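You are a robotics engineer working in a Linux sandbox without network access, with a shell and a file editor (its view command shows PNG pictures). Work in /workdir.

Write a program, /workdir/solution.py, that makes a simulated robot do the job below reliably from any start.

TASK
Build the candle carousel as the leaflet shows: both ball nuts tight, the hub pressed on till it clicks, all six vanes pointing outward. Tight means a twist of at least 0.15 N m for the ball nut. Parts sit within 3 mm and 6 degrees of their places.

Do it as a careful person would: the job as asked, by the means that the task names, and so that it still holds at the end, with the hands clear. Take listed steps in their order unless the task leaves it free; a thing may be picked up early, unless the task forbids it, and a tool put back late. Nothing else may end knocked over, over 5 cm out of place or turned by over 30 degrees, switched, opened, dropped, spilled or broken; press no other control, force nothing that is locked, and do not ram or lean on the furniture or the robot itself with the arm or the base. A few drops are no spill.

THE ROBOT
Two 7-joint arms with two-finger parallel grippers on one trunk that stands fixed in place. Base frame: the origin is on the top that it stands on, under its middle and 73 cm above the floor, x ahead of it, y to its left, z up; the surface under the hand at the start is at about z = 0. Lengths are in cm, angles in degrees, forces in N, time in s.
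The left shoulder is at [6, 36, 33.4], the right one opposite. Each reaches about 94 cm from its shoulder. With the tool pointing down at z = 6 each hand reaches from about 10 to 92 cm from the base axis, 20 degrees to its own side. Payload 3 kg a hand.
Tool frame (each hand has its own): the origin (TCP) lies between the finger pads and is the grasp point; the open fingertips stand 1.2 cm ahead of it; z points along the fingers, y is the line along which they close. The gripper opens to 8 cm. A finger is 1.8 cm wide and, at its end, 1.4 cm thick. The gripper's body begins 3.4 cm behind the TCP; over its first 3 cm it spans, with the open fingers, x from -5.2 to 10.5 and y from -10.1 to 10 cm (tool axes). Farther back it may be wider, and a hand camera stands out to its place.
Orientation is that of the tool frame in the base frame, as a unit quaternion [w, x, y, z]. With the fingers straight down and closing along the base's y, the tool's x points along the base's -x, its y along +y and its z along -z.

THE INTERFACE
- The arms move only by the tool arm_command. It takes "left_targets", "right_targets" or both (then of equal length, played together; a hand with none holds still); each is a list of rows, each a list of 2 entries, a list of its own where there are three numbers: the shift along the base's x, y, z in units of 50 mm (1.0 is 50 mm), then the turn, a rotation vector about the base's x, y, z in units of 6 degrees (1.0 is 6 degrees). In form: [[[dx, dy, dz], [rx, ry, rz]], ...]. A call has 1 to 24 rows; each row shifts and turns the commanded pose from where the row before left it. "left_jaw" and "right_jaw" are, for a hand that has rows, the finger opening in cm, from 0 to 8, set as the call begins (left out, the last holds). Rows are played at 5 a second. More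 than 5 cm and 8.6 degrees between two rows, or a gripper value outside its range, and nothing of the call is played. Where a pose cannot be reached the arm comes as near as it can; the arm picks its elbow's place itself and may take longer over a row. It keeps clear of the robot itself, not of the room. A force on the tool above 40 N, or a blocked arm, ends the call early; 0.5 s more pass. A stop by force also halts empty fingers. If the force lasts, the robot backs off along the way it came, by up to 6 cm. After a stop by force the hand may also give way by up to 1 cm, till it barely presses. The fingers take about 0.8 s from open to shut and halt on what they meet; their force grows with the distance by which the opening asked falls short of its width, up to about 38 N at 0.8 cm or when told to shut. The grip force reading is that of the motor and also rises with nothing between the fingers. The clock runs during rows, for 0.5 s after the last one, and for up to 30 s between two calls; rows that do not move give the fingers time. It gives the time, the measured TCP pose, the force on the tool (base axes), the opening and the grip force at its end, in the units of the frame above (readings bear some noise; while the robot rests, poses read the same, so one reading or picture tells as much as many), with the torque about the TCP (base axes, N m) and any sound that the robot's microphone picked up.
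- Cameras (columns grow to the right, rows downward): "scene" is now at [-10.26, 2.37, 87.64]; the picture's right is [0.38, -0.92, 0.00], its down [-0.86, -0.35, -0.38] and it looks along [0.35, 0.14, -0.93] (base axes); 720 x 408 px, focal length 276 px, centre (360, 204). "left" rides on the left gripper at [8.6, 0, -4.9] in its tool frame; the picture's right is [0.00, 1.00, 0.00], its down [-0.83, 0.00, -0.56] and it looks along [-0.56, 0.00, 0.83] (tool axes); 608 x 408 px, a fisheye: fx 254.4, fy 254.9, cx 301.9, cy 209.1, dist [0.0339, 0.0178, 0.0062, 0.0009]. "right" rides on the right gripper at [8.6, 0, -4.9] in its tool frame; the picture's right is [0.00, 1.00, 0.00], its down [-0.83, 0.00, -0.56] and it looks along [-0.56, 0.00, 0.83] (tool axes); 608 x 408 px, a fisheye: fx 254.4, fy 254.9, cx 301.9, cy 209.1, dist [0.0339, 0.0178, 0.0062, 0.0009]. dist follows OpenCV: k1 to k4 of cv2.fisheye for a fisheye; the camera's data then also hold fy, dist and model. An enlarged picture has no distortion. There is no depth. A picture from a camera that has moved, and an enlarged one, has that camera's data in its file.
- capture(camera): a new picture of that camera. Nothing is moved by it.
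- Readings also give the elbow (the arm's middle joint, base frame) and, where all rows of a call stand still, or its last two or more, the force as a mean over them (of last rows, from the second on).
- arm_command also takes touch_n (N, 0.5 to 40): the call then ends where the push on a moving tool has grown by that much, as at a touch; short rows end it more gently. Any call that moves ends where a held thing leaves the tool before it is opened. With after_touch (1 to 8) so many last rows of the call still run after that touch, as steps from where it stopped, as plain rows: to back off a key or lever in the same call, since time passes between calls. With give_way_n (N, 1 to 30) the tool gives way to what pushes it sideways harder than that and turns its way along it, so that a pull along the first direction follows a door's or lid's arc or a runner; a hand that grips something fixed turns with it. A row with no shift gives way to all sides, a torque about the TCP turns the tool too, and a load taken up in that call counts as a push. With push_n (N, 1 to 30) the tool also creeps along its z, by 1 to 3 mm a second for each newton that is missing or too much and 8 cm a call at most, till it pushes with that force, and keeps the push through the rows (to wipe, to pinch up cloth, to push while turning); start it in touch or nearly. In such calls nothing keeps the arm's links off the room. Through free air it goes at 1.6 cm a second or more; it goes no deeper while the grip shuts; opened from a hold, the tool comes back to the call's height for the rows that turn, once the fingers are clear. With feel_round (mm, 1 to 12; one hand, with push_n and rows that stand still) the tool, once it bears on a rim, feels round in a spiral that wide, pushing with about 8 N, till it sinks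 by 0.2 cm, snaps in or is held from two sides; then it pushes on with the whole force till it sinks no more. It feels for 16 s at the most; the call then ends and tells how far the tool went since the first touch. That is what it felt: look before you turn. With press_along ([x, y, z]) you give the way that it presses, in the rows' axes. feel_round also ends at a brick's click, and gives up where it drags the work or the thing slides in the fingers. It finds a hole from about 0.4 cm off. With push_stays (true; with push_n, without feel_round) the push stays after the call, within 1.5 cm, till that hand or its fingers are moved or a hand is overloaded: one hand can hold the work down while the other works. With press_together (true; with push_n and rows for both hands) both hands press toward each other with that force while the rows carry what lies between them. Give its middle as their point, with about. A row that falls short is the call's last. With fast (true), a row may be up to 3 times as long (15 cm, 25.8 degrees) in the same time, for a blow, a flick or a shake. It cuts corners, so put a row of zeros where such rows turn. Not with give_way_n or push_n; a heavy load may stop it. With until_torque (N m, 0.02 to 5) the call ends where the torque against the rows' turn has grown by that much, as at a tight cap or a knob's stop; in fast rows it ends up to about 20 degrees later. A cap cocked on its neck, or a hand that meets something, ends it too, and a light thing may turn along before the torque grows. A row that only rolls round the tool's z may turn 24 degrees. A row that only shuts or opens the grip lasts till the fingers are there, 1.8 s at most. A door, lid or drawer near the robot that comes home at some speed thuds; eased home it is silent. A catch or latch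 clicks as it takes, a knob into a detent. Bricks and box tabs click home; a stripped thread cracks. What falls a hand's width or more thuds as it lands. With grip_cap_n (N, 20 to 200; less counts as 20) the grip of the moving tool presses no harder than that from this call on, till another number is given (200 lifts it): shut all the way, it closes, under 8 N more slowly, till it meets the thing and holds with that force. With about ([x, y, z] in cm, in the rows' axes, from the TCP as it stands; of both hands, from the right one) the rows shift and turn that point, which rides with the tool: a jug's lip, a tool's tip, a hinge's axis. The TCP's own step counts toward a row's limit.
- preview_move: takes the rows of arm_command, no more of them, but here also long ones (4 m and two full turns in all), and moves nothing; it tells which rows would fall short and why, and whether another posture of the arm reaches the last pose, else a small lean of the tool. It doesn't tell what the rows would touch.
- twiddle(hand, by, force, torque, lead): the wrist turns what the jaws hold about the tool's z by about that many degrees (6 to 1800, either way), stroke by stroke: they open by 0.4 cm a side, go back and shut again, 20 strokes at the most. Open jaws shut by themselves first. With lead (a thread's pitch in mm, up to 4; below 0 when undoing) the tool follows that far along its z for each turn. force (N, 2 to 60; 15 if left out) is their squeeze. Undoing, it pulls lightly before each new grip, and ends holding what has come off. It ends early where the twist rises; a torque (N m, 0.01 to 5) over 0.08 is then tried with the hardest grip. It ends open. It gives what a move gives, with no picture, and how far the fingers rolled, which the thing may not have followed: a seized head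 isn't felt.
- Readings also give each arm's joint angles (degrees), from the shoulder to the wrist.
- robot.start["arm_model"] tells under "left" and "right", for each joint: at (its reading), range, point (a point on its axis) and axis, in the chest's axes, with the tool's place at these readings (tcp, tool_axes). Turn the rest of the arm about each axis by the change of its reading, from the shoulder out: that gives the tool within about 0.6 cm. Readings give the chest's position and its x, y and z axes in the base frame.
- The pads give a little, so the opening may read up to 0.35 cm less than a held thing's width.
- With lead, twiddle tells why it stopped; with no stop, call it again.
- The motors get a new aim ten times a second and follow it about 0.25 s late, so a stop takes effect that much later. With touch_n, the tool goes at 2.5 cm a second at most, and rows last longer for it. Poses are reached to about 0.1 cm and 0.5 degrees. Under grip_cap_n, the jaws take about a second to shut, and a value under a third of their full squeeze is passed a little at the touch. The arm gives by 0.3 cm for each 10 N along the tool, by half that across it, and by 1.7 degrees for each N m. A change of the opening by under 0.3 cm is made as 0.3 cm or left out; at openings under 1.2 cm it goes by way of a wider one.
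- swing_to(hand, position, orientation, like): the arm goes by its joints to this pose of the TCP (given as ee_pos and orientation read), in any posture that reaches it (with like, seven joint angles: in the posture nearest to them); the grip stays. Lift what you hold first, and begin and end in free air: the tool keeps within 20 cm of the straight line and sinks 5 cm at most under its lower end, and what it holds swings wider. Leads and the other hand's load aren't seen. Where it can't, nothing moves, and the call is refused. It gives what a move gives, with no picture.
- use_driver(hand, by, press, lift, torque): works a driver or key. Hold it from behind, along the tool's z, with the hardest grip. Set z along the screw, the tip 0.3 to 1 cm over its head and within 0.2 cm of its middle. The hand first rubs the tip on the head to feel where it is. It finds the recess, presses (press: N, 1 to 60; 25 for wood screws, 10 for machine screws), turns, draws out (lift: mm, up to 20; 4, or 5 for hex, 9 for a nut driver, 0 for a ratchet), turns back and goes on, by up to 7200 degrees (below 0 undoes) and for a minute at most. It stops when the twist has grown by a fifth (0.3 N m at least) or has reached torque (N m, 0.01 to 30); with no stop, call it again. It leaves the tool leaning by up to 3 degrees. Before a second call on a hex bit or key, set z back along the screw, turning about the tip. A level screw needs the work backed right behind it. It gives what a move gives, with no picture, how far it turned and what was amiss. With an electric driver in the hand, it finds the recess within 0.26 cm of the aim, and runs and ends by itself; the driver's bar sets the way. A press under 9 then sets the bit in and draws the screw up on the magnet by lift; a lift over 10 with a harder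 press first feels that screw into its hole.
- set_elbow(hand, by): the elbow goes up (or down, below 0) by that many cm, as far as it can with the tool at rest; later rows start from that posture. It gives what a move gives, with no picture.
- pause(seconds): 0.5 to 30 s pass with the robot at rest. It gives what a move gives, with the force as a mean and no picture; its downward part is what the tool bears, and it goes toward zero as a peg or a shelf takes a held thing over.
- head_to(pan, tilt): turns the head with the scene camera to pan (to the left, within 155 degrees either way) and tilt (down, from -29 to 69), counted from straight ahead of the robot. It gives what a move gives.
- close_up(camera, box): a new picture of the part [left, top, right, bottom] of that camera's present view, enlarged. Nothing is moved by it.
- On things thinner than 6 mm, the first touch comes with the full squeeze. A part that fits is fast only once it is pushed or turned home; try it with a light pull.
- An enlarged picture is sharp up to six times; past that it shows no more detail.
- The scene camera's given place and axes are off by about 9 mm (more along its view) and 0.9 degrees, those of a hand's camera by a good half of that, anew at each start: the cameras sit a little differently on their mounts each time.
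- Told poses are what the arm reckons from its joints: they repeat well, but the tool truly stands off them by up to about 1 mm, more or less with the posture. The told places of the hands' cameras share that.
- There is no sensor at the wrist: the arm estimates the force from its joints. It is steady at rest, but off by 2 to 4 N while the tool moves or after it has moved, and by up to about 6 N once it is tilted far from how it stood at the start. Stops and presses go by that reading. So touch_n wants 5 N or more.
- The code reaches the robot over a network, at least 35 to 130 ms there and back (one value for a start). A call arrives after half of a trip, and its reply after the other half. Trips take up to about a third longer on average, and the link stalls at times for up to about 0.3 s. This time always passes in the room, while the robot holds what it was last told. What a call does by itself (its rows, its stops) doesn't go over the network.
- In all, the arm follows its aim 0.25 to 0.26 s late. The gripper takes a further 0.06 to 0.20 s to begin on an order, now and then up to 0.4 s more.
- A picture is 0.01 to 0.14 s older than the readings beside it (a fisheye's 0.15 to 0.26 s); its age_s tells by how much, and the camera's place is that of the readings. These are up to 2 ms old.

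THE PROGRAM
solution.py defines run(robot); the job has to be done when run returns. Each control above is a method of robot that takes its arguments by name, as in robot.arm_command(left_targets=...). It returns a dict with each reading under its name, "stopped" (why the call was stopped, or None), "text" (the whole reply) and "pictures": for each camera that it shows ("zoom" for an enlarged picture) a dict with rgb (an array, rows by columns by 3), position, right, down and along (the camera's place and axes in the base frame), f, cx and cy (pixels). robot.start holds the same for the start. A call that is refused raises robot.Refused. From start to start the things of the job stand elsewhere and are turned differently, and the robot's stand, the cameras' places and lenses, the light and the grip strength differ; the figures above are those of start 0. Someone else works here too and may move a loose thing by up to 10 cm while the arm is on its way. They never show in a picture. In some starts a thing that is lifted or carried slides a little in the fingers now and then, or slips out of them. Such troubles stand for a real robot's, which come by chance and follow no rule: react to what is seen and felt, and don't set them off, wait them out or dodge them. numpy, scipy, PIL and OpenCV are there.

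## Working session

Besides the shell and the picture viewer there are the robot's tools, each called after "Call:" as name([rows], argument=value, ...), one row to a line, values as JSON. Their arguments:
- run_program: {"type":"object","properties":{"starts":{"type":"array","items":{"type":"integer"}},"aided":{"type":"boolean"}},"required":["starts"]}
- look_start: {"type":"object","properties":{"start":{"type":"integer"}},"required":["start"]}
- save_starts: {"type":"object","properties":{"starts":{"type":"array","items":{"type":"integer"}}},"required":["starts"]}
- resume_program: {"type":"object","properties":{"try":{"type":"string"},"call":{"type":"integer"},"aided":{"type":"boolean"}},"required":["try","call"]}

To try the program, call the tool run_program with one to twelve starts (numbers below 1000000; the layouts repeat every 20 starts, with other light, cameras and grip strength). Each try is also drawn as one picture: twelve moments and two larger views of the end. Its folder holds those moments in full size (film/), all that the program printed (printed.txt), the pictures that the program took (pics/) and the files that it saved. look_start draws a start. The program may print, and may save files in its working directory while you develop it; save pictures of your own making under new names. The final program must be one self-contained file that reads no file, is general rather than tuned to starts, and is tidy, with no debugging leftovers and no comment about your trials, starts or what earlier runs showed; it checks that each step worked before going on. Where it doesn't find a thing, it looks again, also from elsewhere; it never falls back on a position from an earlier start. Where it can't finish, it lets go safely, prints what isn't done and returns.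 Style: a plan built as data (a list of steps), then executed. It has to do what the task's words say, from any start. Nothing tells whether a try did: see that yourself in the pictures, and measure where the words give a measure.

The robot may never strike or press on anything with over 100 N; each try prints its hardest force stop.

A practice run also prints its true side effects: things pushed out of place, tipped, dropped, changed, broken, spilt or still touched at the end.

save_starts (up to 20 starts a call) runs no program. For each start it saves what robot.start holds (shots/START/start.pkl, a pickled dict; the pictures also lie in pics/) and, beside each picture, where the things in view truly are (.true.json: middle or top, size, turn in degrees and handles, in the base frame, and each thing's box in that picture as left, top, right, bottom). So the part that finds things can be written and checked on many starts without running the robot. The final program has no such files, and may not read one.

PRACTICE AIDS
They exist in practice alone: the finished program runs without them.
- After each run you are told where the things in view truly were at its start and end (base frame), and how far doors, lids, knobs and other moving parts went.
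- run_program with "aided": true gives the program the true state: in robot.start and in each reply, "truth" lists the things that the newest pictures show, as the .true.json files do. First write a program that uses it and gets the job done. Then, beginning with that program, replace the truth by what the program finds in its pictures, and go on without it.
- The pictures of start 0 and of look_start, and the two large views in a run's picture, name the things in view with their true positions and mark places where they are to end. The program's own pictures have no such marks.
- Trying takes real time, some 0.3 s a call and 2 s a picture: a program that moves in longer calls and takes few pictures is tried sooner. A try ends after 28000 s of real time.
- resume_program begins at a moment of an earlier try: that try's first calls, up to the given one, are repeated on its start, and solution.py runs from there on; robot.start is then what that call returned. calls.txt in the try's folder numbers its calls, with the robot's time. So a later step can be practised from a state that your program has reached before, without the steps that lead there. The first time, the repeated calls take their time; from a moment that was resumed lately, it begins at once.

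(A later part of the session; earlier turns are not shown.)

```bash
cd /workdir && wc -l src/*.py && cat src/00_head.py src/10_kit.py
```

```text
   107 src/00_head.py
   287 src/10_kit.py
   228 src/20_vision.py
   144 src/25_find.py
    27 src/27_cal.py
    56 src/30_kin.py
   364 src/40_arm.py
   237 src/50_cell.py
   242 src/60_work.py
   470 src/65_build.py
    58 src/70_plan.py
    28 src/80_run.py
  2248 total
"""Builds the candle carousel of the leaflet with two arms and their hand cameras.

Lengths are in cm, angles in degrees, forces in N. Poses are 4 x 4 matrices in the base frame.
The kit is described once as solids; these give the edges that are fitted to the pictures and
the points that the hands keep clear of. PLAN, at the end, lists the leaflet's steps.
"""
import itertools
from dataclasses import dataclass, field

import cv2
import numpy as np
from scipy.sparse.csgraph import dijkstra
from scipy.spatial import cKDTree
from scipy.spatial.transform import Rotation


class Failed(Exception):
    """A step, or one attempt at it, did not work."""


class Askew(Failed):
    """The held part does not sit in the fingers as planned."""


class Dropped(Failed):
    """The part has left the fingers."""


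# ---------------------------------------------------------------------------- geometry

X, Y, Z = np.eye(3)


def unit(v):
    return v / (np.linalg.norm(v, axis=-1, keepdims=True) + 1e-12)


def norm(v):
    return np.linalg.norm(v, axis=-1)


def turn(vector):
    return Rotation.from_rotvec(np.asarray(vector, float), degrees=True).as_matrix()


def turn_vector(matrix):
    return Rotation.from_matrix(matrix).as_rotvec(degrees=True)


def pose(position=(0, 0, 0), axes=None):
    result = np.eye(4)
    result[:3, 3] = position
    if axes is not None:
        result[:3, :3] = axes
    return result


def upright(position, yaw=0.0):
    return pose(position, turn(Z * yaw))


def shifted(frame, shift):
    return pose(frame[:3, 3] + shift, frame[:3, :3])


def raised(frames, height):
    return frames + pose(Z * height) - np.eye(4)


def inverse(frame):
    return pose(-frame[:3, :3].T @ frame[:3, 3], frame[:3, :3].T)


def place(frame, points):
    """Points given in a frame, in the axes that the frame is given in."""
    return np.asarray(points, float) @ frame[:3, :3].T + frame[:3, 3]


def yaw_of(frame):
    return np.degrees(np.arctan2(frame[1, 0], frame[0, 0]))


def angle_between(a, b):
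    return np.degrees(np.arccos(np.clip(np.sum(unit(a) * unit(b), -1), -1, 1)))


def lean_of(frame):
    return angle_between(frame[:3, 2], Z)


def wrap(angle, period=360.0):
    return (angle + period / 2) % period - period / 2


def heading(yaw):
    return np.stack([np.cos(np.radians(yaw)), np.sin(np.radians(yaw)), np.zeros_like(yaw, float)], -1)


def tool_axes(yaw, tilt=0.0):
    """Fingers down, the camera looking toward yaw; a positive tilt swings the fingers that way too."""
    return turn(Z * yaw) @ turn(-Y * tilt) @ np.diag([-1.0, 1.0, -1.0])


def between(a, b, share):
    swing = turn(turn_vector(b[:3, :3] @ a[:3, :3].T) * share)
    return pose(a[:3, 3] + (b[:3, 3] - a[:3, 3]) * share, swing @ a[:3, :3])


# ---------------------------------------------------------------------------- solids

def spaced(a, b, spacing):
    """Points along the line from a to b."""
    a, b = np.asarray(a, float), np.asarray(b, float)
    count = max(1, int(np.ceil(norm(b - a) / spacing)))
    return a + (np.arange(count)[:, None] + 0.5) / count * (b - a)


def edge_rows(points, tangents, one_face, other_face, sharp):
    """Edge points, one to a row, each with its direction, its two faces' normals and its sharpness."""
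    columns = np.broadcast_arrays(points, tangents, one_face, other_face)
    flag = np.full(columns[0].shape[:-1] + (1,), float(sharp))
    return np.concatenate([*columns, flag], -1).reshape(-1, 13)


def around(radius, spacing):
    count = int(np.clip(2 * np.pi * radius / spacing, 16, 160))
    return heading(np.arange(count) * 360.0 / count)


class Turned:
    """A solid turned about an upright axis; the profile lists (radius, height) from the bottom up."""

    def __init__(self, profile, at=(0, 0)):
        self.profile = np.array([(0, profile[0][1]), *profile, (0, profile[-1][1])], float)
        self.frame = pose((*at, 0))
        radius = self.profile[:, 0].max()
        self.bounds = np.array([(-radius, -radius, profile[0][1]), (radius, radius, profile[-1][1])])

    def holds(self, points):
        radii, heights = self.profile[1:-1].T
        radius = np.interp(points[..., 2], heights + 1e-6 * np.arange(len(heights)), radii, left=0, right=0)
        return norm(points[..., :2]) < radius

    def surface(self, spacing):
        rings = np.vstack([self.profile] + [spaced(a, b, spacing) for a, b in zip(self.profile, self.profile[1:])
                                            if norm(b - a) > spacing])
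        counts = np.maximum(1, np.ceil(2 * np.pi * rings[:, 0] / spacing).astype(int) + 2 * (rings[:, 0] > 0))
        return np.vstack([heading(np.arange(n) * 360.0 / n) * r + z * Z for (r, z), n in zip(rings, counts)])

    def edges(self, spacing):
        along = unit(np.diff(self.profile, axis=0))
        rows = []

        def normal(k, outward):
            return outward * along[k, 1] - Z * along[k, 0]

        for k, (radius, height) in enumerate(self.profile[1:-1]):
            out = around(radius, spacing)
            if along[k, 0] * along[k + 1, 1] > along[k, 1] * along[k + 1, 0]:
                rows.append(edge_rows(out * radius + Z * height, np.cross(Z, out), normal(k, out),
                                      normal(k + 1, out), along[k] @ along[k + 1] < 0.3))
        yaws = np.arange(0, 360, 6.0)
        for k in np.flatnonzero(along[:, 1] > 0.1):
            line = spaced(self.profile[k], self.profile[k + 1], spacing)[:, None]
            out = heading(yaws)
            rows.append(edge_rows(out * line[..., :1] + Z * line[..., 1:], out * along[k, 0] + Z * along[k, 1],
                                  normal(k, heading(yaws - 3)), normal(k, heading(yaws + 3)), False))
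        return np.vstack(rows)


class Prism:
    """A convex outline, given anticlockwise, drawn out between two heights of its own frame."""

    def __init__(self, outline, low, high, frame=np.eye(4)):
        self.corners = np.array([(x, y, 0) for x, y in outline], float)
        self.sides = np.roll(self.corners, -1, 0) - self.corners
        self.normals = unit(np.cross(self.sides, Z))
        self.low, self.high, self.frame = low, high, frame
        self.bounds = np.array([self.corners.min(0) + Z * low, self.corners.max(0) + Z * high])

    def holds(self, points):
        within = (points @ self.normals.T < np.sum(self.corners * self.normals, 1)).all(-1)
        return within & (points[..., 2] > self.low) & (points[..., 2] < self.high)

    def surface(self, spacing):
        rim = np.vstack([self.corners] + [spaced(a, a + s, spacing) for a, s in zip(self.corners, self.sides)])
        steps = [np.linspace(a, b, int((b - a) / spacing) + 2) for a, b in self.bounds.T]
        grid = np.array(list(itertools.product(steps[0], steps[1], [(self.low + self.high) / 2])))
        face = grid[self.holds(grid)] * (X + Y)
        return np.vstack([rim + Z * z for z in steps[2]] + [face + Z * self.high])

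    def edges(self, spacing):
        rows = []
        for corner, side, normal, before in zip(self.corners, self.sides, self.normals, np.roll(self.normals, 1, 0)):
            line = spaced(corner, corner + side, max(spacing, norm(side) / 24))
            rows.append(edge_rows(line + Z * self.high, unit(side), normal, Z, True))
            rows.append(edge_rows(line + Z * self.low, unit(side), normal, -Z, True))
            rows.append(edge_rows(spaced(corner + Z * self.low, corner + Z * self.high, spacing), Z,
                                  before, normal, before @ normal < 0.3))
        return np.vstack(rows)


def block(xs, ys, zs, frame=np.eye(4)):
    return Prism([(xs[0], ys[0]), (xs[1], ys[0]), (xs[1], ys[1]), (xs[0], ys[1])], *zs, frame)


def bore(x, y, z, radius):
    """The mouth of a round hole in a top face."""
    return Turned([(radius, z - 1), (radius, z)], (x, y))


def placed_edges(frame, rows):
    rows = np.column_stack([(rows[:, :12].reshape(-1, 3) @ frame[:3, :3].T).reshape(-1, 12), rows[:, 12]])
    rows[:, :3] += frame[:3, 3]
    return rows


class Shape:
    """Some solids with holes in their top faces, or just a hole."""

    def __init__(self, solids, holes=(), grain=0.15, spacing=0.5):
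        self.solids, self.holes = solids, holes
        self.cloud = np.vstack([place(s.frame, s.surface(spacing)) for s in solids or holes])
        rows = [placed_edges(s.frame, s.edges(grain)) for s in solids]
        for hole in holes:
            mouth = placed_edges(hole.frame, hole.edges(grain * 0.6))
            mouth = mouth[mouth[:, 11] > 0.99]
            mouth[:, 6:9] = Z
            rows.append(mouth)
        self.edges = np.vstack(rows)
        self.bounds = self.cloud.min(0) - 0.2, self.cloud.max(0) + 0.2

    def holds(self, points):
        held = ((points > self.bounds[0]) & (points < self.bounds[1])).all(-1)
        if held.any():
            held[held] = np.any([s.holds(place(inverse(s.frame), points[held])) for s in self.solids], 0)
        return held


class Assembly:
    """Several things as one shape, in the frame of the first."""

    def __init__(self, things):
        self.parts = [(thing.kind.shape, inverse(things[0].frame) @ thing.frame) for thing in things]
        self.edges = np.vstack([placed_edges(frame, shape.edges) for shape, frame in self.parts])

    def holds(self, points):
        return np.any([shape.holds(place(inverse(frame), points)) for shape, frame in self.parts], 0)


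def boxes_of(solids, frame=np.eye(4)):
    """Each solid's bounding box as (its middle's pose, half its size)."""
    return [(frame @ s.frame @ pose(s.bounds.mean(0)), np.diff(s.bounds, axis=0)[0] / 2) for s in solids]


def hand_shape(gap):
    """The gripper in its tool frame, as (fingers, all behind them)."""
    fingers = []
    for side in (1, -1):
        def across(a, b):
            return sorted((side * (gap / 2 + a), side * (gap / 2 + b)))
        fingers += [Prism([(-0.6, -0.9), (0.9, -0.9), (1.2, -0.55), (1.2, 0.55), (0.9, 0.9), (-0.6, 0.9)],
                          *across(0, 1.4), pose(axes=np.column_stack([Z, X, Y]))),
                    block((-1, 1), across(0.9, 2.1), (-1.9, -0.6)),
                    block((-1.05, 1.05), across(1.1, 2.7), (-3.3, -1.9))]
    return fingers, HAND_BODY


HAND_BODY = [
    block((-2.1, 2.1), (-10.2, 10.2), (-7, -3.35)),
    block((-2.7, 2.7), (-10.2, 10.2), (-12, -7)),
    block((-5.2, -2), (-1.6, 1.6), (-8.5, -4.4)),
    block((-1.2, 1.2), (-1.3, 1.3), (-2.9, 0.0), pose((8.1, 0, -5.2), turn(Y * -34))),
    block((0, 6.5), (-0.6, 0.6), (-0.6, 0.6), pose((2.3, 0, -9.4), turn(Y * -22))),
    block((-4.2, 4.2), (-4.2, 4.2), (-17, -10.4)),
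    block((-2.7, 2.7), (-9, 9), (-15, -12)),
]
HAND_CLOUD = np.vstack([place(solid.frame, solid.surface(1.5)) for solid in HAND_BODY + hand_shape(4.0)[0]])


# ---------------------------------------------------------------------------- the kit

@dataclass(eq=False)
class Kind:
    """A sort of part. Its frame has z up when built in, with the origin at its lowest point.
    `merit` tells how well its colour and edges can be expected to show, `repeat` after what turn it looks the same."""
    name: str
    count: int
    colour: str
    merit: float
    shape: Shape
    repeat: float
    stances: list
    top: float = field(init=False)

    def __post_init__(self):
        self.top = self.shape.cloud[:, 2].max()


@dataclass(eq=False)
class Stance:
    """A way of resting: the part's pose over the table, the heights at which to look for it,
    the ways it may face, how far its height and lean may differ, and how it may lean on its side."""
    frame: np.ndarray
    faces: tuple
    yaws: tuple = (0,)
    lift: float = 0.1
    lean: tuple = (0.2, 0.2)
    rolls: tuple = (0,)


@dataclass(eq=False)
class Thing:
    """One part, where it was last seen. Once built in, it rides on its carrier, in whose frame its seat is given."""
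    kind: Kind
    frame: np.ndarray
    carrier: "Thing" = None
    seat: np.ndarray = None

    @property
    def position(self):
        return self.frame[:3, 3]

    def cloud(self):
        return place(self.frame, self.kind.shape.cloud)

    def rolled_to(self, roll):
        """Its pose when turned about its middle till its y axis rises by that angle."""
        middle = pose(np.mean(self.kind.shape.bounds, 0))
        roll -= np.degrees(np.arcsin(self.frame[2, 1]))
        return self.frame @ middle @ pose(axes=turn(X * roll)) @ inverse(middle)

    def footing(self):
        """The pose that the fingers square up to: not on its side, and no lower than it can stand."""
        level = self.rolled_to(0)
        lowest = max(self.cloud()[:, 2].min(), self.kind.stances[0].frame[2, 3] - 0.05)
        return raised(level, lowest - place(level, self.kind.shape.cloud)[:, 2].min())


def standing(height, *faces, **more):
    return Stance(pose(Z * height), faces, **more)


FOOT_TOP, ROD_OFFSET, ROD_TOP = 2.0, 7.8, 14.7
CUPS = [(x, y) for x in (-4.35, 4.35) for y in (-6.21, 6.21)]
DISC_TOP, SPINDLE_TOP, TREE_OFFSET, TREE_PEG = 3.15, 17.9, 2.87, 1.0
HUB_TOP, SLOT_OFFSET, VANE_TAB = 1.75, 1.8, 1.48
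ROD = [(0.3, FOOT_TOP), (0.3, ROD_TOP - 0.18), (0.2, ROD_TOP)]
BLADE = [(2.61, -0.78), (8.03, -1.73), (8.5, -1.55), (8.77, -1.06), (8.77, 1.06), (8.5, 1.55), (8.03, 1.73), (2.61, 0.78)]
TAB = [(-0.5, 0), (0.5, 0), (0.595, 0.1), (0.595, VANE_TAB), (-0.595, VANE_TAB), (-0.595, 0.1)]

FOOT = Kind("foot", 1, "brown", 0.35, Shape(
    [Turned([(10.3, 0), (10.3, FOOT_TOP)]), Turned(ROD, (-ROD_OFFSET, 0)), Turned(ROD, (ROD_OFFSET, 0))],
    [bore(0, 0, FOOT_TOP, 0.31)] + [bore(x, y, FOOT_TOP, 1.96) for x, y in CUPS], grain=0.35, spacing=0.6),
    180, [standing(0, FOOT_TOP)])
TEALIGHT = Kind("tealight", 4, "white", 0.58, Shape([Turned([(1.895, 0), (1.895, 1.8)])]), 0, [standing(0, 1.8)])
TURNTABLE = Kind("turntable", 1, "white", 0.65, Shape(
    [Turned([(4.52, DISC_TOP - 1.2), (4.52, DISC_TOP)]),
     Turned([(0.75, DISC_TOP), (0.75, 10.4), (0.42, 10.9), (0.3, 10.9), (0.3, SPINDLE_TOP - 0.2), (0.17, SPINDLE_TOP)]),
     Turned([(0.15, 0), (0.28, 0.2), (0.28, DISC_TOP - 1.2)])],
    [bore(x, 0, DISC_TOP, 0.52) for x in (-TREE_OFFSET, TREE_OFFSET)], grain=0.25),
    180, [standing(0.35, 0.35 + DISC_TOP)])
TREE = Kind("tree", 2, "green", 0.48, Shape(
    [Turned([(0.48, 0), (0.48, TREE_PEG), (1.25, TREE_PEG), (1.25, 2.1), (0.88, 3.0), (1.1, 3.0), (0.58, 4.5),
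             (0.8, 4.5), (0.1, 6.15)])]),
    0, [standing(0.4, 3.4)])
PILLAR = Kind("pillar", 2, "pale", 0.32, Shape(
    [Turned([(1.29, 0), (1.29, 0.8), (1.0, 1.2), (1.2, 1.8), (1.0, 2.4), (1.1, 3.5), (1.1, 7.0), (1.0, 8.1),
             (1.2, 8.7), (1.0, 9.3), (1.29, 9.7), (1.29, 10.5)])], [bore(0, 0, 10.5, 0.39)]),
    0, [standing(0, 1, 4, 7, 10.4)])
BEAM = Kind("beam", 1, "brown", 0.62, Shape(
    [block((-9.27, 9.27), (-1.37, 1.37), (0, 1))], [bore(x, 0, 1, 0.37) for x in (-ROD_OFFSET, 0, ROD_OFFSET)]),
    180, [standing(0, 1.5, yaws=range(0, 180, 6), lift=0.8, lean=(4, 4), rolls=(0, -14, 14, -28, 28))])
NUT = Kind("ball nut", 2, "red", 0.68, Shape(
    [Turned([(1.03, 0), (1.03, 0.29), (1.14, 0.31), (1.24, 0.4), (1.24, 1.45), (1.03, 1.86), (0.4, 2.2)])], grain=0.12),
    0, [standing(0, 1.6)])
HUB = Kind("hub", 1, "red", 0.35, Shape(
    [Turned([(2.85, 0), (2.85, HUB_TOP)]), Turned([(0.65, HUB_TOP), (0.75, 3.49), (0.3, 4.15)])],
    [block((SLOT_OFFSET - 0.61, SLOT_OFFSET + 0.61), (-0.26, 0.26), (HUB_TOP - 1, HUB_TOP), upright((0, 0, 0), yaw))
     for yaw in range(0, 360, 60)]),
    60, [standing(0, HUB_TOP)])
VANE = Kind("vane", 6, "pale", 0.55, Shape(
    [block((-0.63, 3.96), (-0.385, 0.385), (VANE_TAB, VANE_TAB + 1.24)),
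     Prism(BLADE, -0.105, 0.105, pose(Z * (VANE_TAB + 0.625), turn(X * 28.8))),
     Prism(TAB, -0.25, 0.25, pose(axes=turn(X * 90)))], spacing=0.35),
    360, [standing(0.47, 2.8, yaws=range(0, 360, 6), lean=(0.5, 1.5))])

RACK_SLOT = Kind("rack slot", 0, "tan", 0.5, Shape([], [block((-0.63, 0.63), (-0.28, 0.28), (VANE_TAB - 1, VANE_TAB))], 0.1),
                 360, [standing(0.47, VANE_TAB)])

LEAFLET = Kind("leaflet", 1, "paper", 0.33, Shape(
    [Prism([(0, 0), (19, 0), (14.3, 26.4)], -21, 21, pose(axes=turn(X * 90)))], grain=0.8, spacing=1.0),
    360, [standing(0, 0.5, yaws=range(-30, 31, 3))])
LEAFLET_FACE = (pose((7.15, 0, 13.2), turn(Y * 28.5)), np.array([0.2, 21, 15]))
```

```bash
cd /workdir && cat src/40_arm.py
```

```text
# ---------------------------------------------------------------------------- room to move

CORNERS = np.array(list(itertools.product((-1, 1), repeat=3)))
FINGER_ALLOWANCE, LIMB_ALLOWANCE, CAMERA_BERTH = 0.6, 1.2, 0.7
FOREARM = [(33, 0, 7.5), (27, 0, 7), (21, 1.5, 7), (15, 4.5, 7), (8, 7, 6.5), (0, 8, 6.2), (0, 0, 6.2)]


class Space:
    """What one arm has to keep clear of: points on things, a floor, bounds, and the rest of the robot."""

    def __init__(self, points, floor, bounds, limbs, base):
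        self.points = np.asarray(points, np.float32).reshape(-1, 3)
        self.floor, self.bounds, self.limbs, self.base = floor, bounds, limbs, base

    def box_gaps(self, tools, boxes, points, level=None):
        """For each tool pose, the least distance from boxes riding on the tool to the points or the floor.
        Where a level is given for each pose, what lies under it does not count."""
        gaps = np.full(len(tools), 3.0)
        for middle, half in boxes:
            frames = tools @ middle
            if level is None:
                gaps = np.minimum(gaps, frames[:, 2, 3] - abs(frames[:, 2, :3]) @ half - self.floor)
            reach = abs(frames[:, :3, :3]) @ half + 3
            low, high = (frames[:, :3, 3] - reach).min(0), (frames[:, :3, 3] + reach).max(0)
            near = points[((points > low) & (points < high)).all(1)]
            if len(near):
                local = (near - frames[:, None, :3, 3].astype(np.float32)) @ frames[:, :3, :3].astype(np.float32)
                out = abs(local) - half.astype(np.float32)
                distance = np.sqrt((np.maximum(out, 0) ** 2).sum(-1)) + np.minimum(out.max(-1), 0)
                if level is not None:
                    distance[near[:, 2] < level[:, None]] = 3
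                gaps = np.minimum(gaps, distance.min(1))
        return gaps

    def hand_gaps(self, tools, opening, load=(), at_work=False):
        """The hand's room at each tool pose. Fingers are meant to come closer than its body, and at work
        their tips go down to just over whatever they work on."""
        fingers, body = hand_shape(opening)
        tips = place(fingers[0].frame, fingers[0].corners)
        gaps = []
        for some in np.array_split(tools, -(-len(tools) // 24)):
            level = some[:, 2, 3] + (some[:, 2, :3] @ tips.T).min(1) - 0.05 if at_work else None
            gaps.append(np.minimum.reduce([
                self.box_gaps(some, boxes_of(fingers), self.points, level) + FINGER_ALLOWANCE,
                self.box_gaps(some, boxes_of(body) + list(load), self.points),
                self.box_gaps(some, boxes_of(body[:3]), self.base) + FINGER_ALLOWANCE,
                self.box_gaps(some, boxes_of(body[3:4]), self.base) - CAMERA_BERTH]))
        corners = np.vstack([place(middle, CORNERS * half) for middle, half in boxes_of(body)])
        corners = corners @ tools[:, :3, :3].transpose(0, 2, 1) + tools[:, None, :3, 3]
        return np.minimum(np.concatenate(gaps), self.ball_gaps(corners, 0, False))

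    def ball_gaps(self, centres, radii, with_things=True):
        gaps = np.minimum(centres - self.bounds[0], self.bounds[1] - centres)[..., :2].min(-1)
        gaps = np.minimum(gaps, (norm(centres[..., None, :] - self.limbs[0]) - self.limbs[1]).min(-1))
        if with_things:
            gaps = np.minimum(gaps, centres[..., 2] - self.floor)
            if len(self.points):
                gaps = np.minimum(gaps, cKDTree(self.points).query(centres, distance_upper_bound=12)[0])
        return (gaps - radii).min(-1)


def limb_balls(chain, joints):
    """Balls that enclose an arm from the shoulder to the wrist, in each posture: (centres, radii)."""
    tools, points, axes = chain.forward(joints)
    elbow, wrist = points[:, 3], points[:, 4]
    knuckle = tools[:, :3, 3] - 20.7 * tools[:, :3, 2]
    balls = [(points[:, 0] + (points[:, 2] - points[:, 0]) * share, 8) for share in (0.3, 0.55, 0.8)]
    balls += [(elbow + axes[:, 3] * side, 7.5) for side in (-5, 5)]
    balls += [(wrist + (axes[:, 4] * back - axes[:, 5] * aside) * chain.outward, radius) for back, aside, radius in FOREARM]
    balls += [(knuckle + tools[:, :3, 2] * side, 5) for side in (-4, 2)]
    return np.stack([centre for centre, _ in balls], 1), np.array([radius for _, radius in balls], float)


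def swings(start, goal):
    """The postures at which a long move by the joints is broken into short ones."""
    count = max(1, int(np.ceil((abs(goal - start) / (70, 50, 70, 50, 70, 60, 120)).max())))
    return [start + (goal - start) * (k + 1) / count for k in range(count)]


def column(xy, radius, height):
    return place(pose((*xy, 0)), Turned([(radius, 0), (radius, height)]).surface(1.2))


# ---------------------------------------------------------------------------- the arms

class Arm:
    def __init__(self, cell, side):
        start = cell.robot.start
        self.cell, self.robot, self.side = cell, cell.robot, side
        self.chain = Chain(start["arm_model"][side], pose(start["chest position"], np.array(start["chest axes"]).T))
        self.outward = self.chain.outward
        self.lens = start["pictures"][side]
        self.mount = inverse(self.tool) @ pose(self.lens["position"], camera_axes(self.lens))
        self.mounting = np.eye(4)
        self.held, self.grip, self.held_gap = None, None, 0.0

    # readings

    @property
    def tool(self):
        w, x, y, z = self.cell.reading[self.side + "_orientation"]
        return pose(self.cell.reading[self.side + "_ee_pos"], Rotation.from_quat([x, y, z, w]).as_matrix())

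    @property
    def joints(self):
        return np.array(self.cell.reading[self.side + "_joint angles"], float)

    @property
    def gap(self):
        return self.cell.reading[self.side + "_finger_gap"]

    @property
    def force(self):
        return np.array(self.cell.reading[self.side + "_wrist_force"], float)

    def check_hold(self):
        if self.held and self.gap < 0.6 * self.held_gap:
            thing, self.held = self.held, None
            thing.frame = self.tool @ self.grip
            raise Dropped(f"the {thing.kind.name} has slipped out of the fingers")

    # pictures

    def view_of(self, picture):
        """The camera's place is reckoned from the tool's, so that the two agree in every posture."""
        axes = camera_axes(picture)
        told = pose(self.tool[:3, 3] - axes @ inverse(self.mount)[:3, 3], axes)
        fingers, body = hand_shape(self.gap)
        return View(picture, told, self.mounting, boxes_of(fingers + body[:1], self.tool))

    def look(self, points=None):
        """A picture, enlarged to the given points where they lie close enough together."""
        if points is not None:
            wide = View(self.lens, self.tool @ self.mount, self.mounting)
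            pixels = wide.project(points)
            middle = (pixels.min(0) + pixels.max(0)) / 2
            half = np.maximum(np.ptp(pixels, axis=0) / 2 + 8, (100, 80))
            low, high = np.maximum(middle - half, (75, 0)), np.minimum(middle + half, wide.size - (75, 0))
            if (high - low).min() > 40 and (high - low).max() < 380:
                box = [int(v) for v in (*low, *high)]
                return self.view_of(self.robot.close_up(camera=self.side, box=box)["pictures"]["zoom"])
        return self.view_of(self.robot.capture(camera=self.side)["pictures"][self.side])

    def aimed(self, point, yaw, tilt, distance):
        """The tool's pose from which the camera looks straight at the point."""
        camera = pose(axes=tool_axes(yaw, tilt)) @ self.mount
        return pose(point - camera[:3, 2] * distance - camera[:3, 3], tool_axes(yaw, tilt))

    # straight moves

    def rows_to(self, goal, step=3.0, swivel=6.0):
        shift = goal[:3, 3] - self.tool[:3, 3]
        swing = turn_vector(goal[:3, :3] @ self.tool[:3, :3].T)
        count = max(1, int(np.ceil(max(norm(shift) / step, norm(swing) / swivel))))
        return [[(shift / count / 5).tolist(), (swing / count / 6).tolist()]] * count

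    def play(self, rows, jaw=None, **options):
        """Plays rows; tells why the arm was stopped, if it was."""
        if jaw is not None:
            options[self.side + "_jaw"] = float(np.clip(jaw, 0, 8))
        for first in range(0, len(rows), 24):
            reply = self.cell.call("arm_command", **{self.side + "_targets": rows[first:first + 24]}, **options)
            if reply["stopped"]:
                return reply["stopped"]
        return None

    def move(self, goal, step=3.0, rest=0, **options):
        return self.play(self.rows_to(goal, step) + [STILL] * rest, **options)

    def move_exactly(self, goal, within=0.06):
        """Moves a short way through free air and works off what the joints' friction leaves over."""
        for share in (1.0, 0.6, 0.5, 0.6, 0.5):
            miss = goal[:3, 3] - self.tool[:3, 3]
            if norm(miss * (1, 1, 0.5)) < within and norm(turn_vector(goal[:3, :3] @ self.tool[:3, :3].T)) < 0.3:
                return
            if self.move(between(self.tool, goal, share), 1.0, rest=2):
                raise Failed("the hand met something")
        if norm(goal[:3, 3] - self.tool[:3, 3]) > 0.3:
            raise Failed("the arm fell short")

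    def can_reach(self, *goals):
        rows, now = [], self.tool
        for goal in goals:
            rows.append([((goal[:3, 3] - now[:3, 3]) / 5).tolist(), (turn_vector(goal[:3, :3] @ now[:3, :3].T) / 6).tolist()])
            now = goal
        return "fall short" not in self.robot.preview_move(**{self.side + "_targets": rows})["text"]

    def rise_to(self, height):
        """Goes straight up, as far toward that height as the arm's posture lets it."""
        for share in (1.0, 0.6, 0.3):
            goal = shifted(self.tool, Z * (height - self.tool[2, 3]) * share)
            if goal[2, 3] > self.tool[2, 3] + 1 and self.can_reach(goal):
                self.move(goal, 2.0)
                return

    def set_jaw(self, opening):
        self.play([STILL] * 2, jaw=opening)

    def roll(self, angle, step=24.0, **options):
        """Turns the hand about its own axis; clockwise, as seen from behind, is positive."""
        count = max(1, int(np.ceil(abs(angle) / step)))
        return self.play([[[0.0, 0.0, 0.0], (self.tool[:3, 2] * angle / count / 6).tolist()]] * count + [STILL], **options)

    def circle(self, pivot, angle):
        """Turns the hand about the upright line through a point, in at least eight steps."""
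        count = max(8, int(np.ceil(abs(angle) / 8)))
        about = (pivot - self.tool[:3, 3]) * (X + Y)
        return self.play([[[0.0, 0.0, 0.0], [0.0, 0.0, angle / count / 6]]] * count + [STILL], about=about.tolist())

    def roll_range(self, joints=None):
        """How far the hand can roll from a posture, or from here: (anticlockwise, clockwise)."""
        ends = np.array([self.chain.low[6] + 20, self.chain.high[6] - 20]) - (self.joints if joints is None else joints)[6]
        return np.sort(ends * np.sign(self.chain.axes[6] @ self.chain.tool[:3, 2]))

    # moves by the joints

    def load(self):
        return boxes_of(self.held.kind.shape.solids, self.grip) if self.held else []

    def gaps(self, space, joints, opening=None, load=None):
        tools = self.chain.forward(joints)[0]
        hand = space.hand_gaps(tools, self.gap if opening is None else opening, self.load() if load is None else load)
        return np.minimum(hand, space.ball_gaps(*limb_balls(self.chain, joints)) + LIMB_ALLOWANCE)

    def postures(self, tools):
        """For each pose, first guesses with the wrist turned several ways, solved: (index, joints)."""
        way = tools[:, :3, 3] - 15 * tools[:, :3, 2] - self.chain.shoulder
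        swing = np.degrees(np.arctan2(way[:, 1], way[:, 0])) * self.chain.axes[0, 2]
        yaw = np.degrees(np.arctan2(-tools[:, 0, 1], tools[:, 1, 1])) * self.chain.axes[0, 2]
        seeds, index = [], []
        for k in range(len(tools)):
            near = norm(way[k, :2]) < 36
            for wrist in (0, -70, 70, -125, 125) if near else (0, -30, 30):
                bend = (5, 160, 0) if near and tools[k, 2, 3] < 18 else (0, 130, 45)
                seeds.append([swing[k], bend[0], 0, bend[1], wrist, bend[2], wrap(swing[k] - yaw[k] + wrist + 45) - 45])
                index.append(k)
        joints, reached = self.chain.solve(tools[index], np.array(seeds))
        return np.array(index)[reached], joints[reached]

    def route(self, space, start, goal, *hand):
        """Postures that lead from one posture to another along clear straight lines between the joints."""
        ends = np.array([start, goal])
        end_tools, end_gaps = self.chain.forward(ends)[0], self.gaps(space, ends, *hand)

        def is_clear(a, b):
            stops = swings(a, b)
            return all(swing_is_clear(*pair) for pair in zip([a] + stops, stops))

        def swing_is_clear(a, b):
            sweep = abs(b - a) @ (0.9, 0.9, 0.6, 0.8, 0.45, 0.45, 0.2)
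            path = a + np.linspace(0, 1, int(sweep / 3) + 3)[:, None] * (b - a)
            tools = self.chain.forward(path)[0]
            tips = tools[:, :3, 3]
            chord = tips[0] + np.linspace(0, 1, len(tips))[:, None] * (tips[-1] - tips[0])
            if norm(tips - chord).max() > 14 or tips[:, 2].min() < tips[[0, -1], 2].min() - 3.5:
                return False
            from_ends = norm(tips[:, None] - end_tools[:, :3, 3]) + 0.1 * angle_between(tools[:, None, :3, 0], end_tools[:, :3, 0])
            wanted = np.minimum(TRAVEL_ROOM, (np.minimum(end_gaps, TRAVEL_ROOM) - 0.4 + 0.15 * from_ends).min(1))
            return all((self.gaps(space, path[k::3], *hand) >= wanted[k::3]).all() for k in (1, 0, 2))

        if is_clear(start, goal):
            return [goal]
        random = np.random.default_rng(0)
        nodes, verdicts = list(ends), {(0, 1): False}
        for attempt in range(6):
            tools, seeds = [], []
            for k in range(40 if attempt else 10):
                share = (0, 1, random.uniform())[k % (3 if attempt else 2)]
                tool = between(end_tools[0], end_tools[1], share)
                away = unit((tool[:3, 3] - self.chain.shoulder) * (X + Y))
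                rise = random.uniform(2, max(10, 42 - tool[2, 3])) if attempt else 6.5 * (k // 2 + 1)
                sideways = (away * random.uniform(0, 1) + random.normal(0, 0.4, 3) * (X + Y)) * 5 * attempt
                tools.append(shifted(tool, Z * rise + sideways))
                seeds.append(start + share * (goal - start) + random.normal(0, 6 * attempt, 7))
            joints = self.chain.solve(np.array(tools), np.array(seeds), 12)[0]
            joints = np.clip(joints, self.chain.low + 6, self.chain.high - 6)
            nodes += list(joints[self.gaps(space, joints, *hand) > np.clip(end_gaps.min(), 1, TRAVEL_ROOM)])
            costs = abs(np.array(nodes)[:, None] - np.array(nodes)).max(-1) + 25
            for _ in range(80):
                setbacks = np.zeros(len(nodes))
                for (a, b), clear in verdicts.items():
                    costs[a, b] = costs[b, a] = costs[a, b] if clear else 0
                    setbacks[[a, b]] += 0 if clear else 8
                setbacks[:2] = 0
                previous = dijkstra(costs + (costs > 0) * setbacks, indices=0, return_predecessors=True)[1]
                if previous[1] < 0:
                    break
                way = [1]
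                while way[0] != 0:
                    way.insert(0, previous[way[0]])
                for a, b in zip(way, way[1:]):
                    if (a, b) not in verdicts:
                        verdicts[a, b] = is_clear(nodes[a], nodes[b])
                    if not verdicts[a, b]:
                        break
                else:
                    return [nodes[k] for k in way[1:]]
        raise Failed("there is no clear way for the arm")

    def finds_way(self, *leg):
        try:
            return bool(self.route(*leg))
        except Failed:
            return False

    def swing(self, joints, tool=None):
        """One move by the joints. The robot refuses those that pass close to things: then it goes in two halves,
        and a short stretch goes slowly and straight."""
        tool = self.chain.forward(joints)[0][0] if tool is None else tool
        x, y, z, w = Rotation.from_matrix(tool[:3, :3]).as_quat().tolist()
        try:
            stopped = self.cell.call("swing_to", hand=self.side, position=tool[:3, 3].tolist(),
                                     orientation=[w, x, y, z], like=joints.tolist())["stopped"]
        except self.robot.Refused as refusal:
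            if abs(joints - self.joints).max() > 16:
                halfway = (self.joints + joints) / 2
                self.swing(halfway)
                if abs(halfway - self.joints).max() > 8:
                    raise Failed(f"the {self.side} arm strays from its way") from refusal
                return self.swing(joints, tool)
            if not self.can_reach(tool):
                raise Failed(f"the {self.side} arm can't get there") from refusal
            stopped = self.move(tool, 1.0, touch_n=12)
        if stopped:
            raise Failed(f"the {self.side} hand met something")

    def travel(self, goal, tool):
        """Goes to a posture by the joints, in short swings, and comes to rest there."""
        stops = [self.joints]
        for via in self.route(self.cell.space(self), self.joints, goal):
            stops += swings(stops[-1], via)
        for joints in stops[1:-1]:
            self.swing(joints)
        self.swing(goal, tool)
        self.cell.call("pause", seconds=0.5)

    def go(self, *tools):
        """Travels to the first of these poses that the arm reaches with room to spare."""
        space = self.cell.space(self)
        for tool in tools:
            joints = self.postures(tool[None])[1]
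            if len(joints):
                merit = np.minimum(self.chain.room(joints), 1) - abs(joints - self.joints).max(1) / 300
                merit -= abs(joints[:, 4]) / 200 + 10 * (self.gaps(space, joints) < TRAVEL_ROOM)
                if merit.max() > -5:
                    return self.travel(joints[merit.argmax()], tool)
        raise Failed("the arm finds no free place there")

    def withdraw(self):
        """Opens empty fingers a little and lifts them off whatever they are round."""
        if not self.held and self.tool[2, 3] < 26:
            self.set_jaw(self.gap + 0.8)
            self.rise_to(self.tool[2, 3] + 4)

    def park(self):
        place_ = self.chain.shoulder * (X + Y) + (33, 3 * self.outward, 54)
        if norm(self.tool[:3, 3] - place_) > 3:
            self.go(pose(place_, tool_axes(0)))


STILL = [[0.0, 0.0, 0.0], [0.0, 0.0, 0.0]]
TRAVEL_ROOM = 2.2
```

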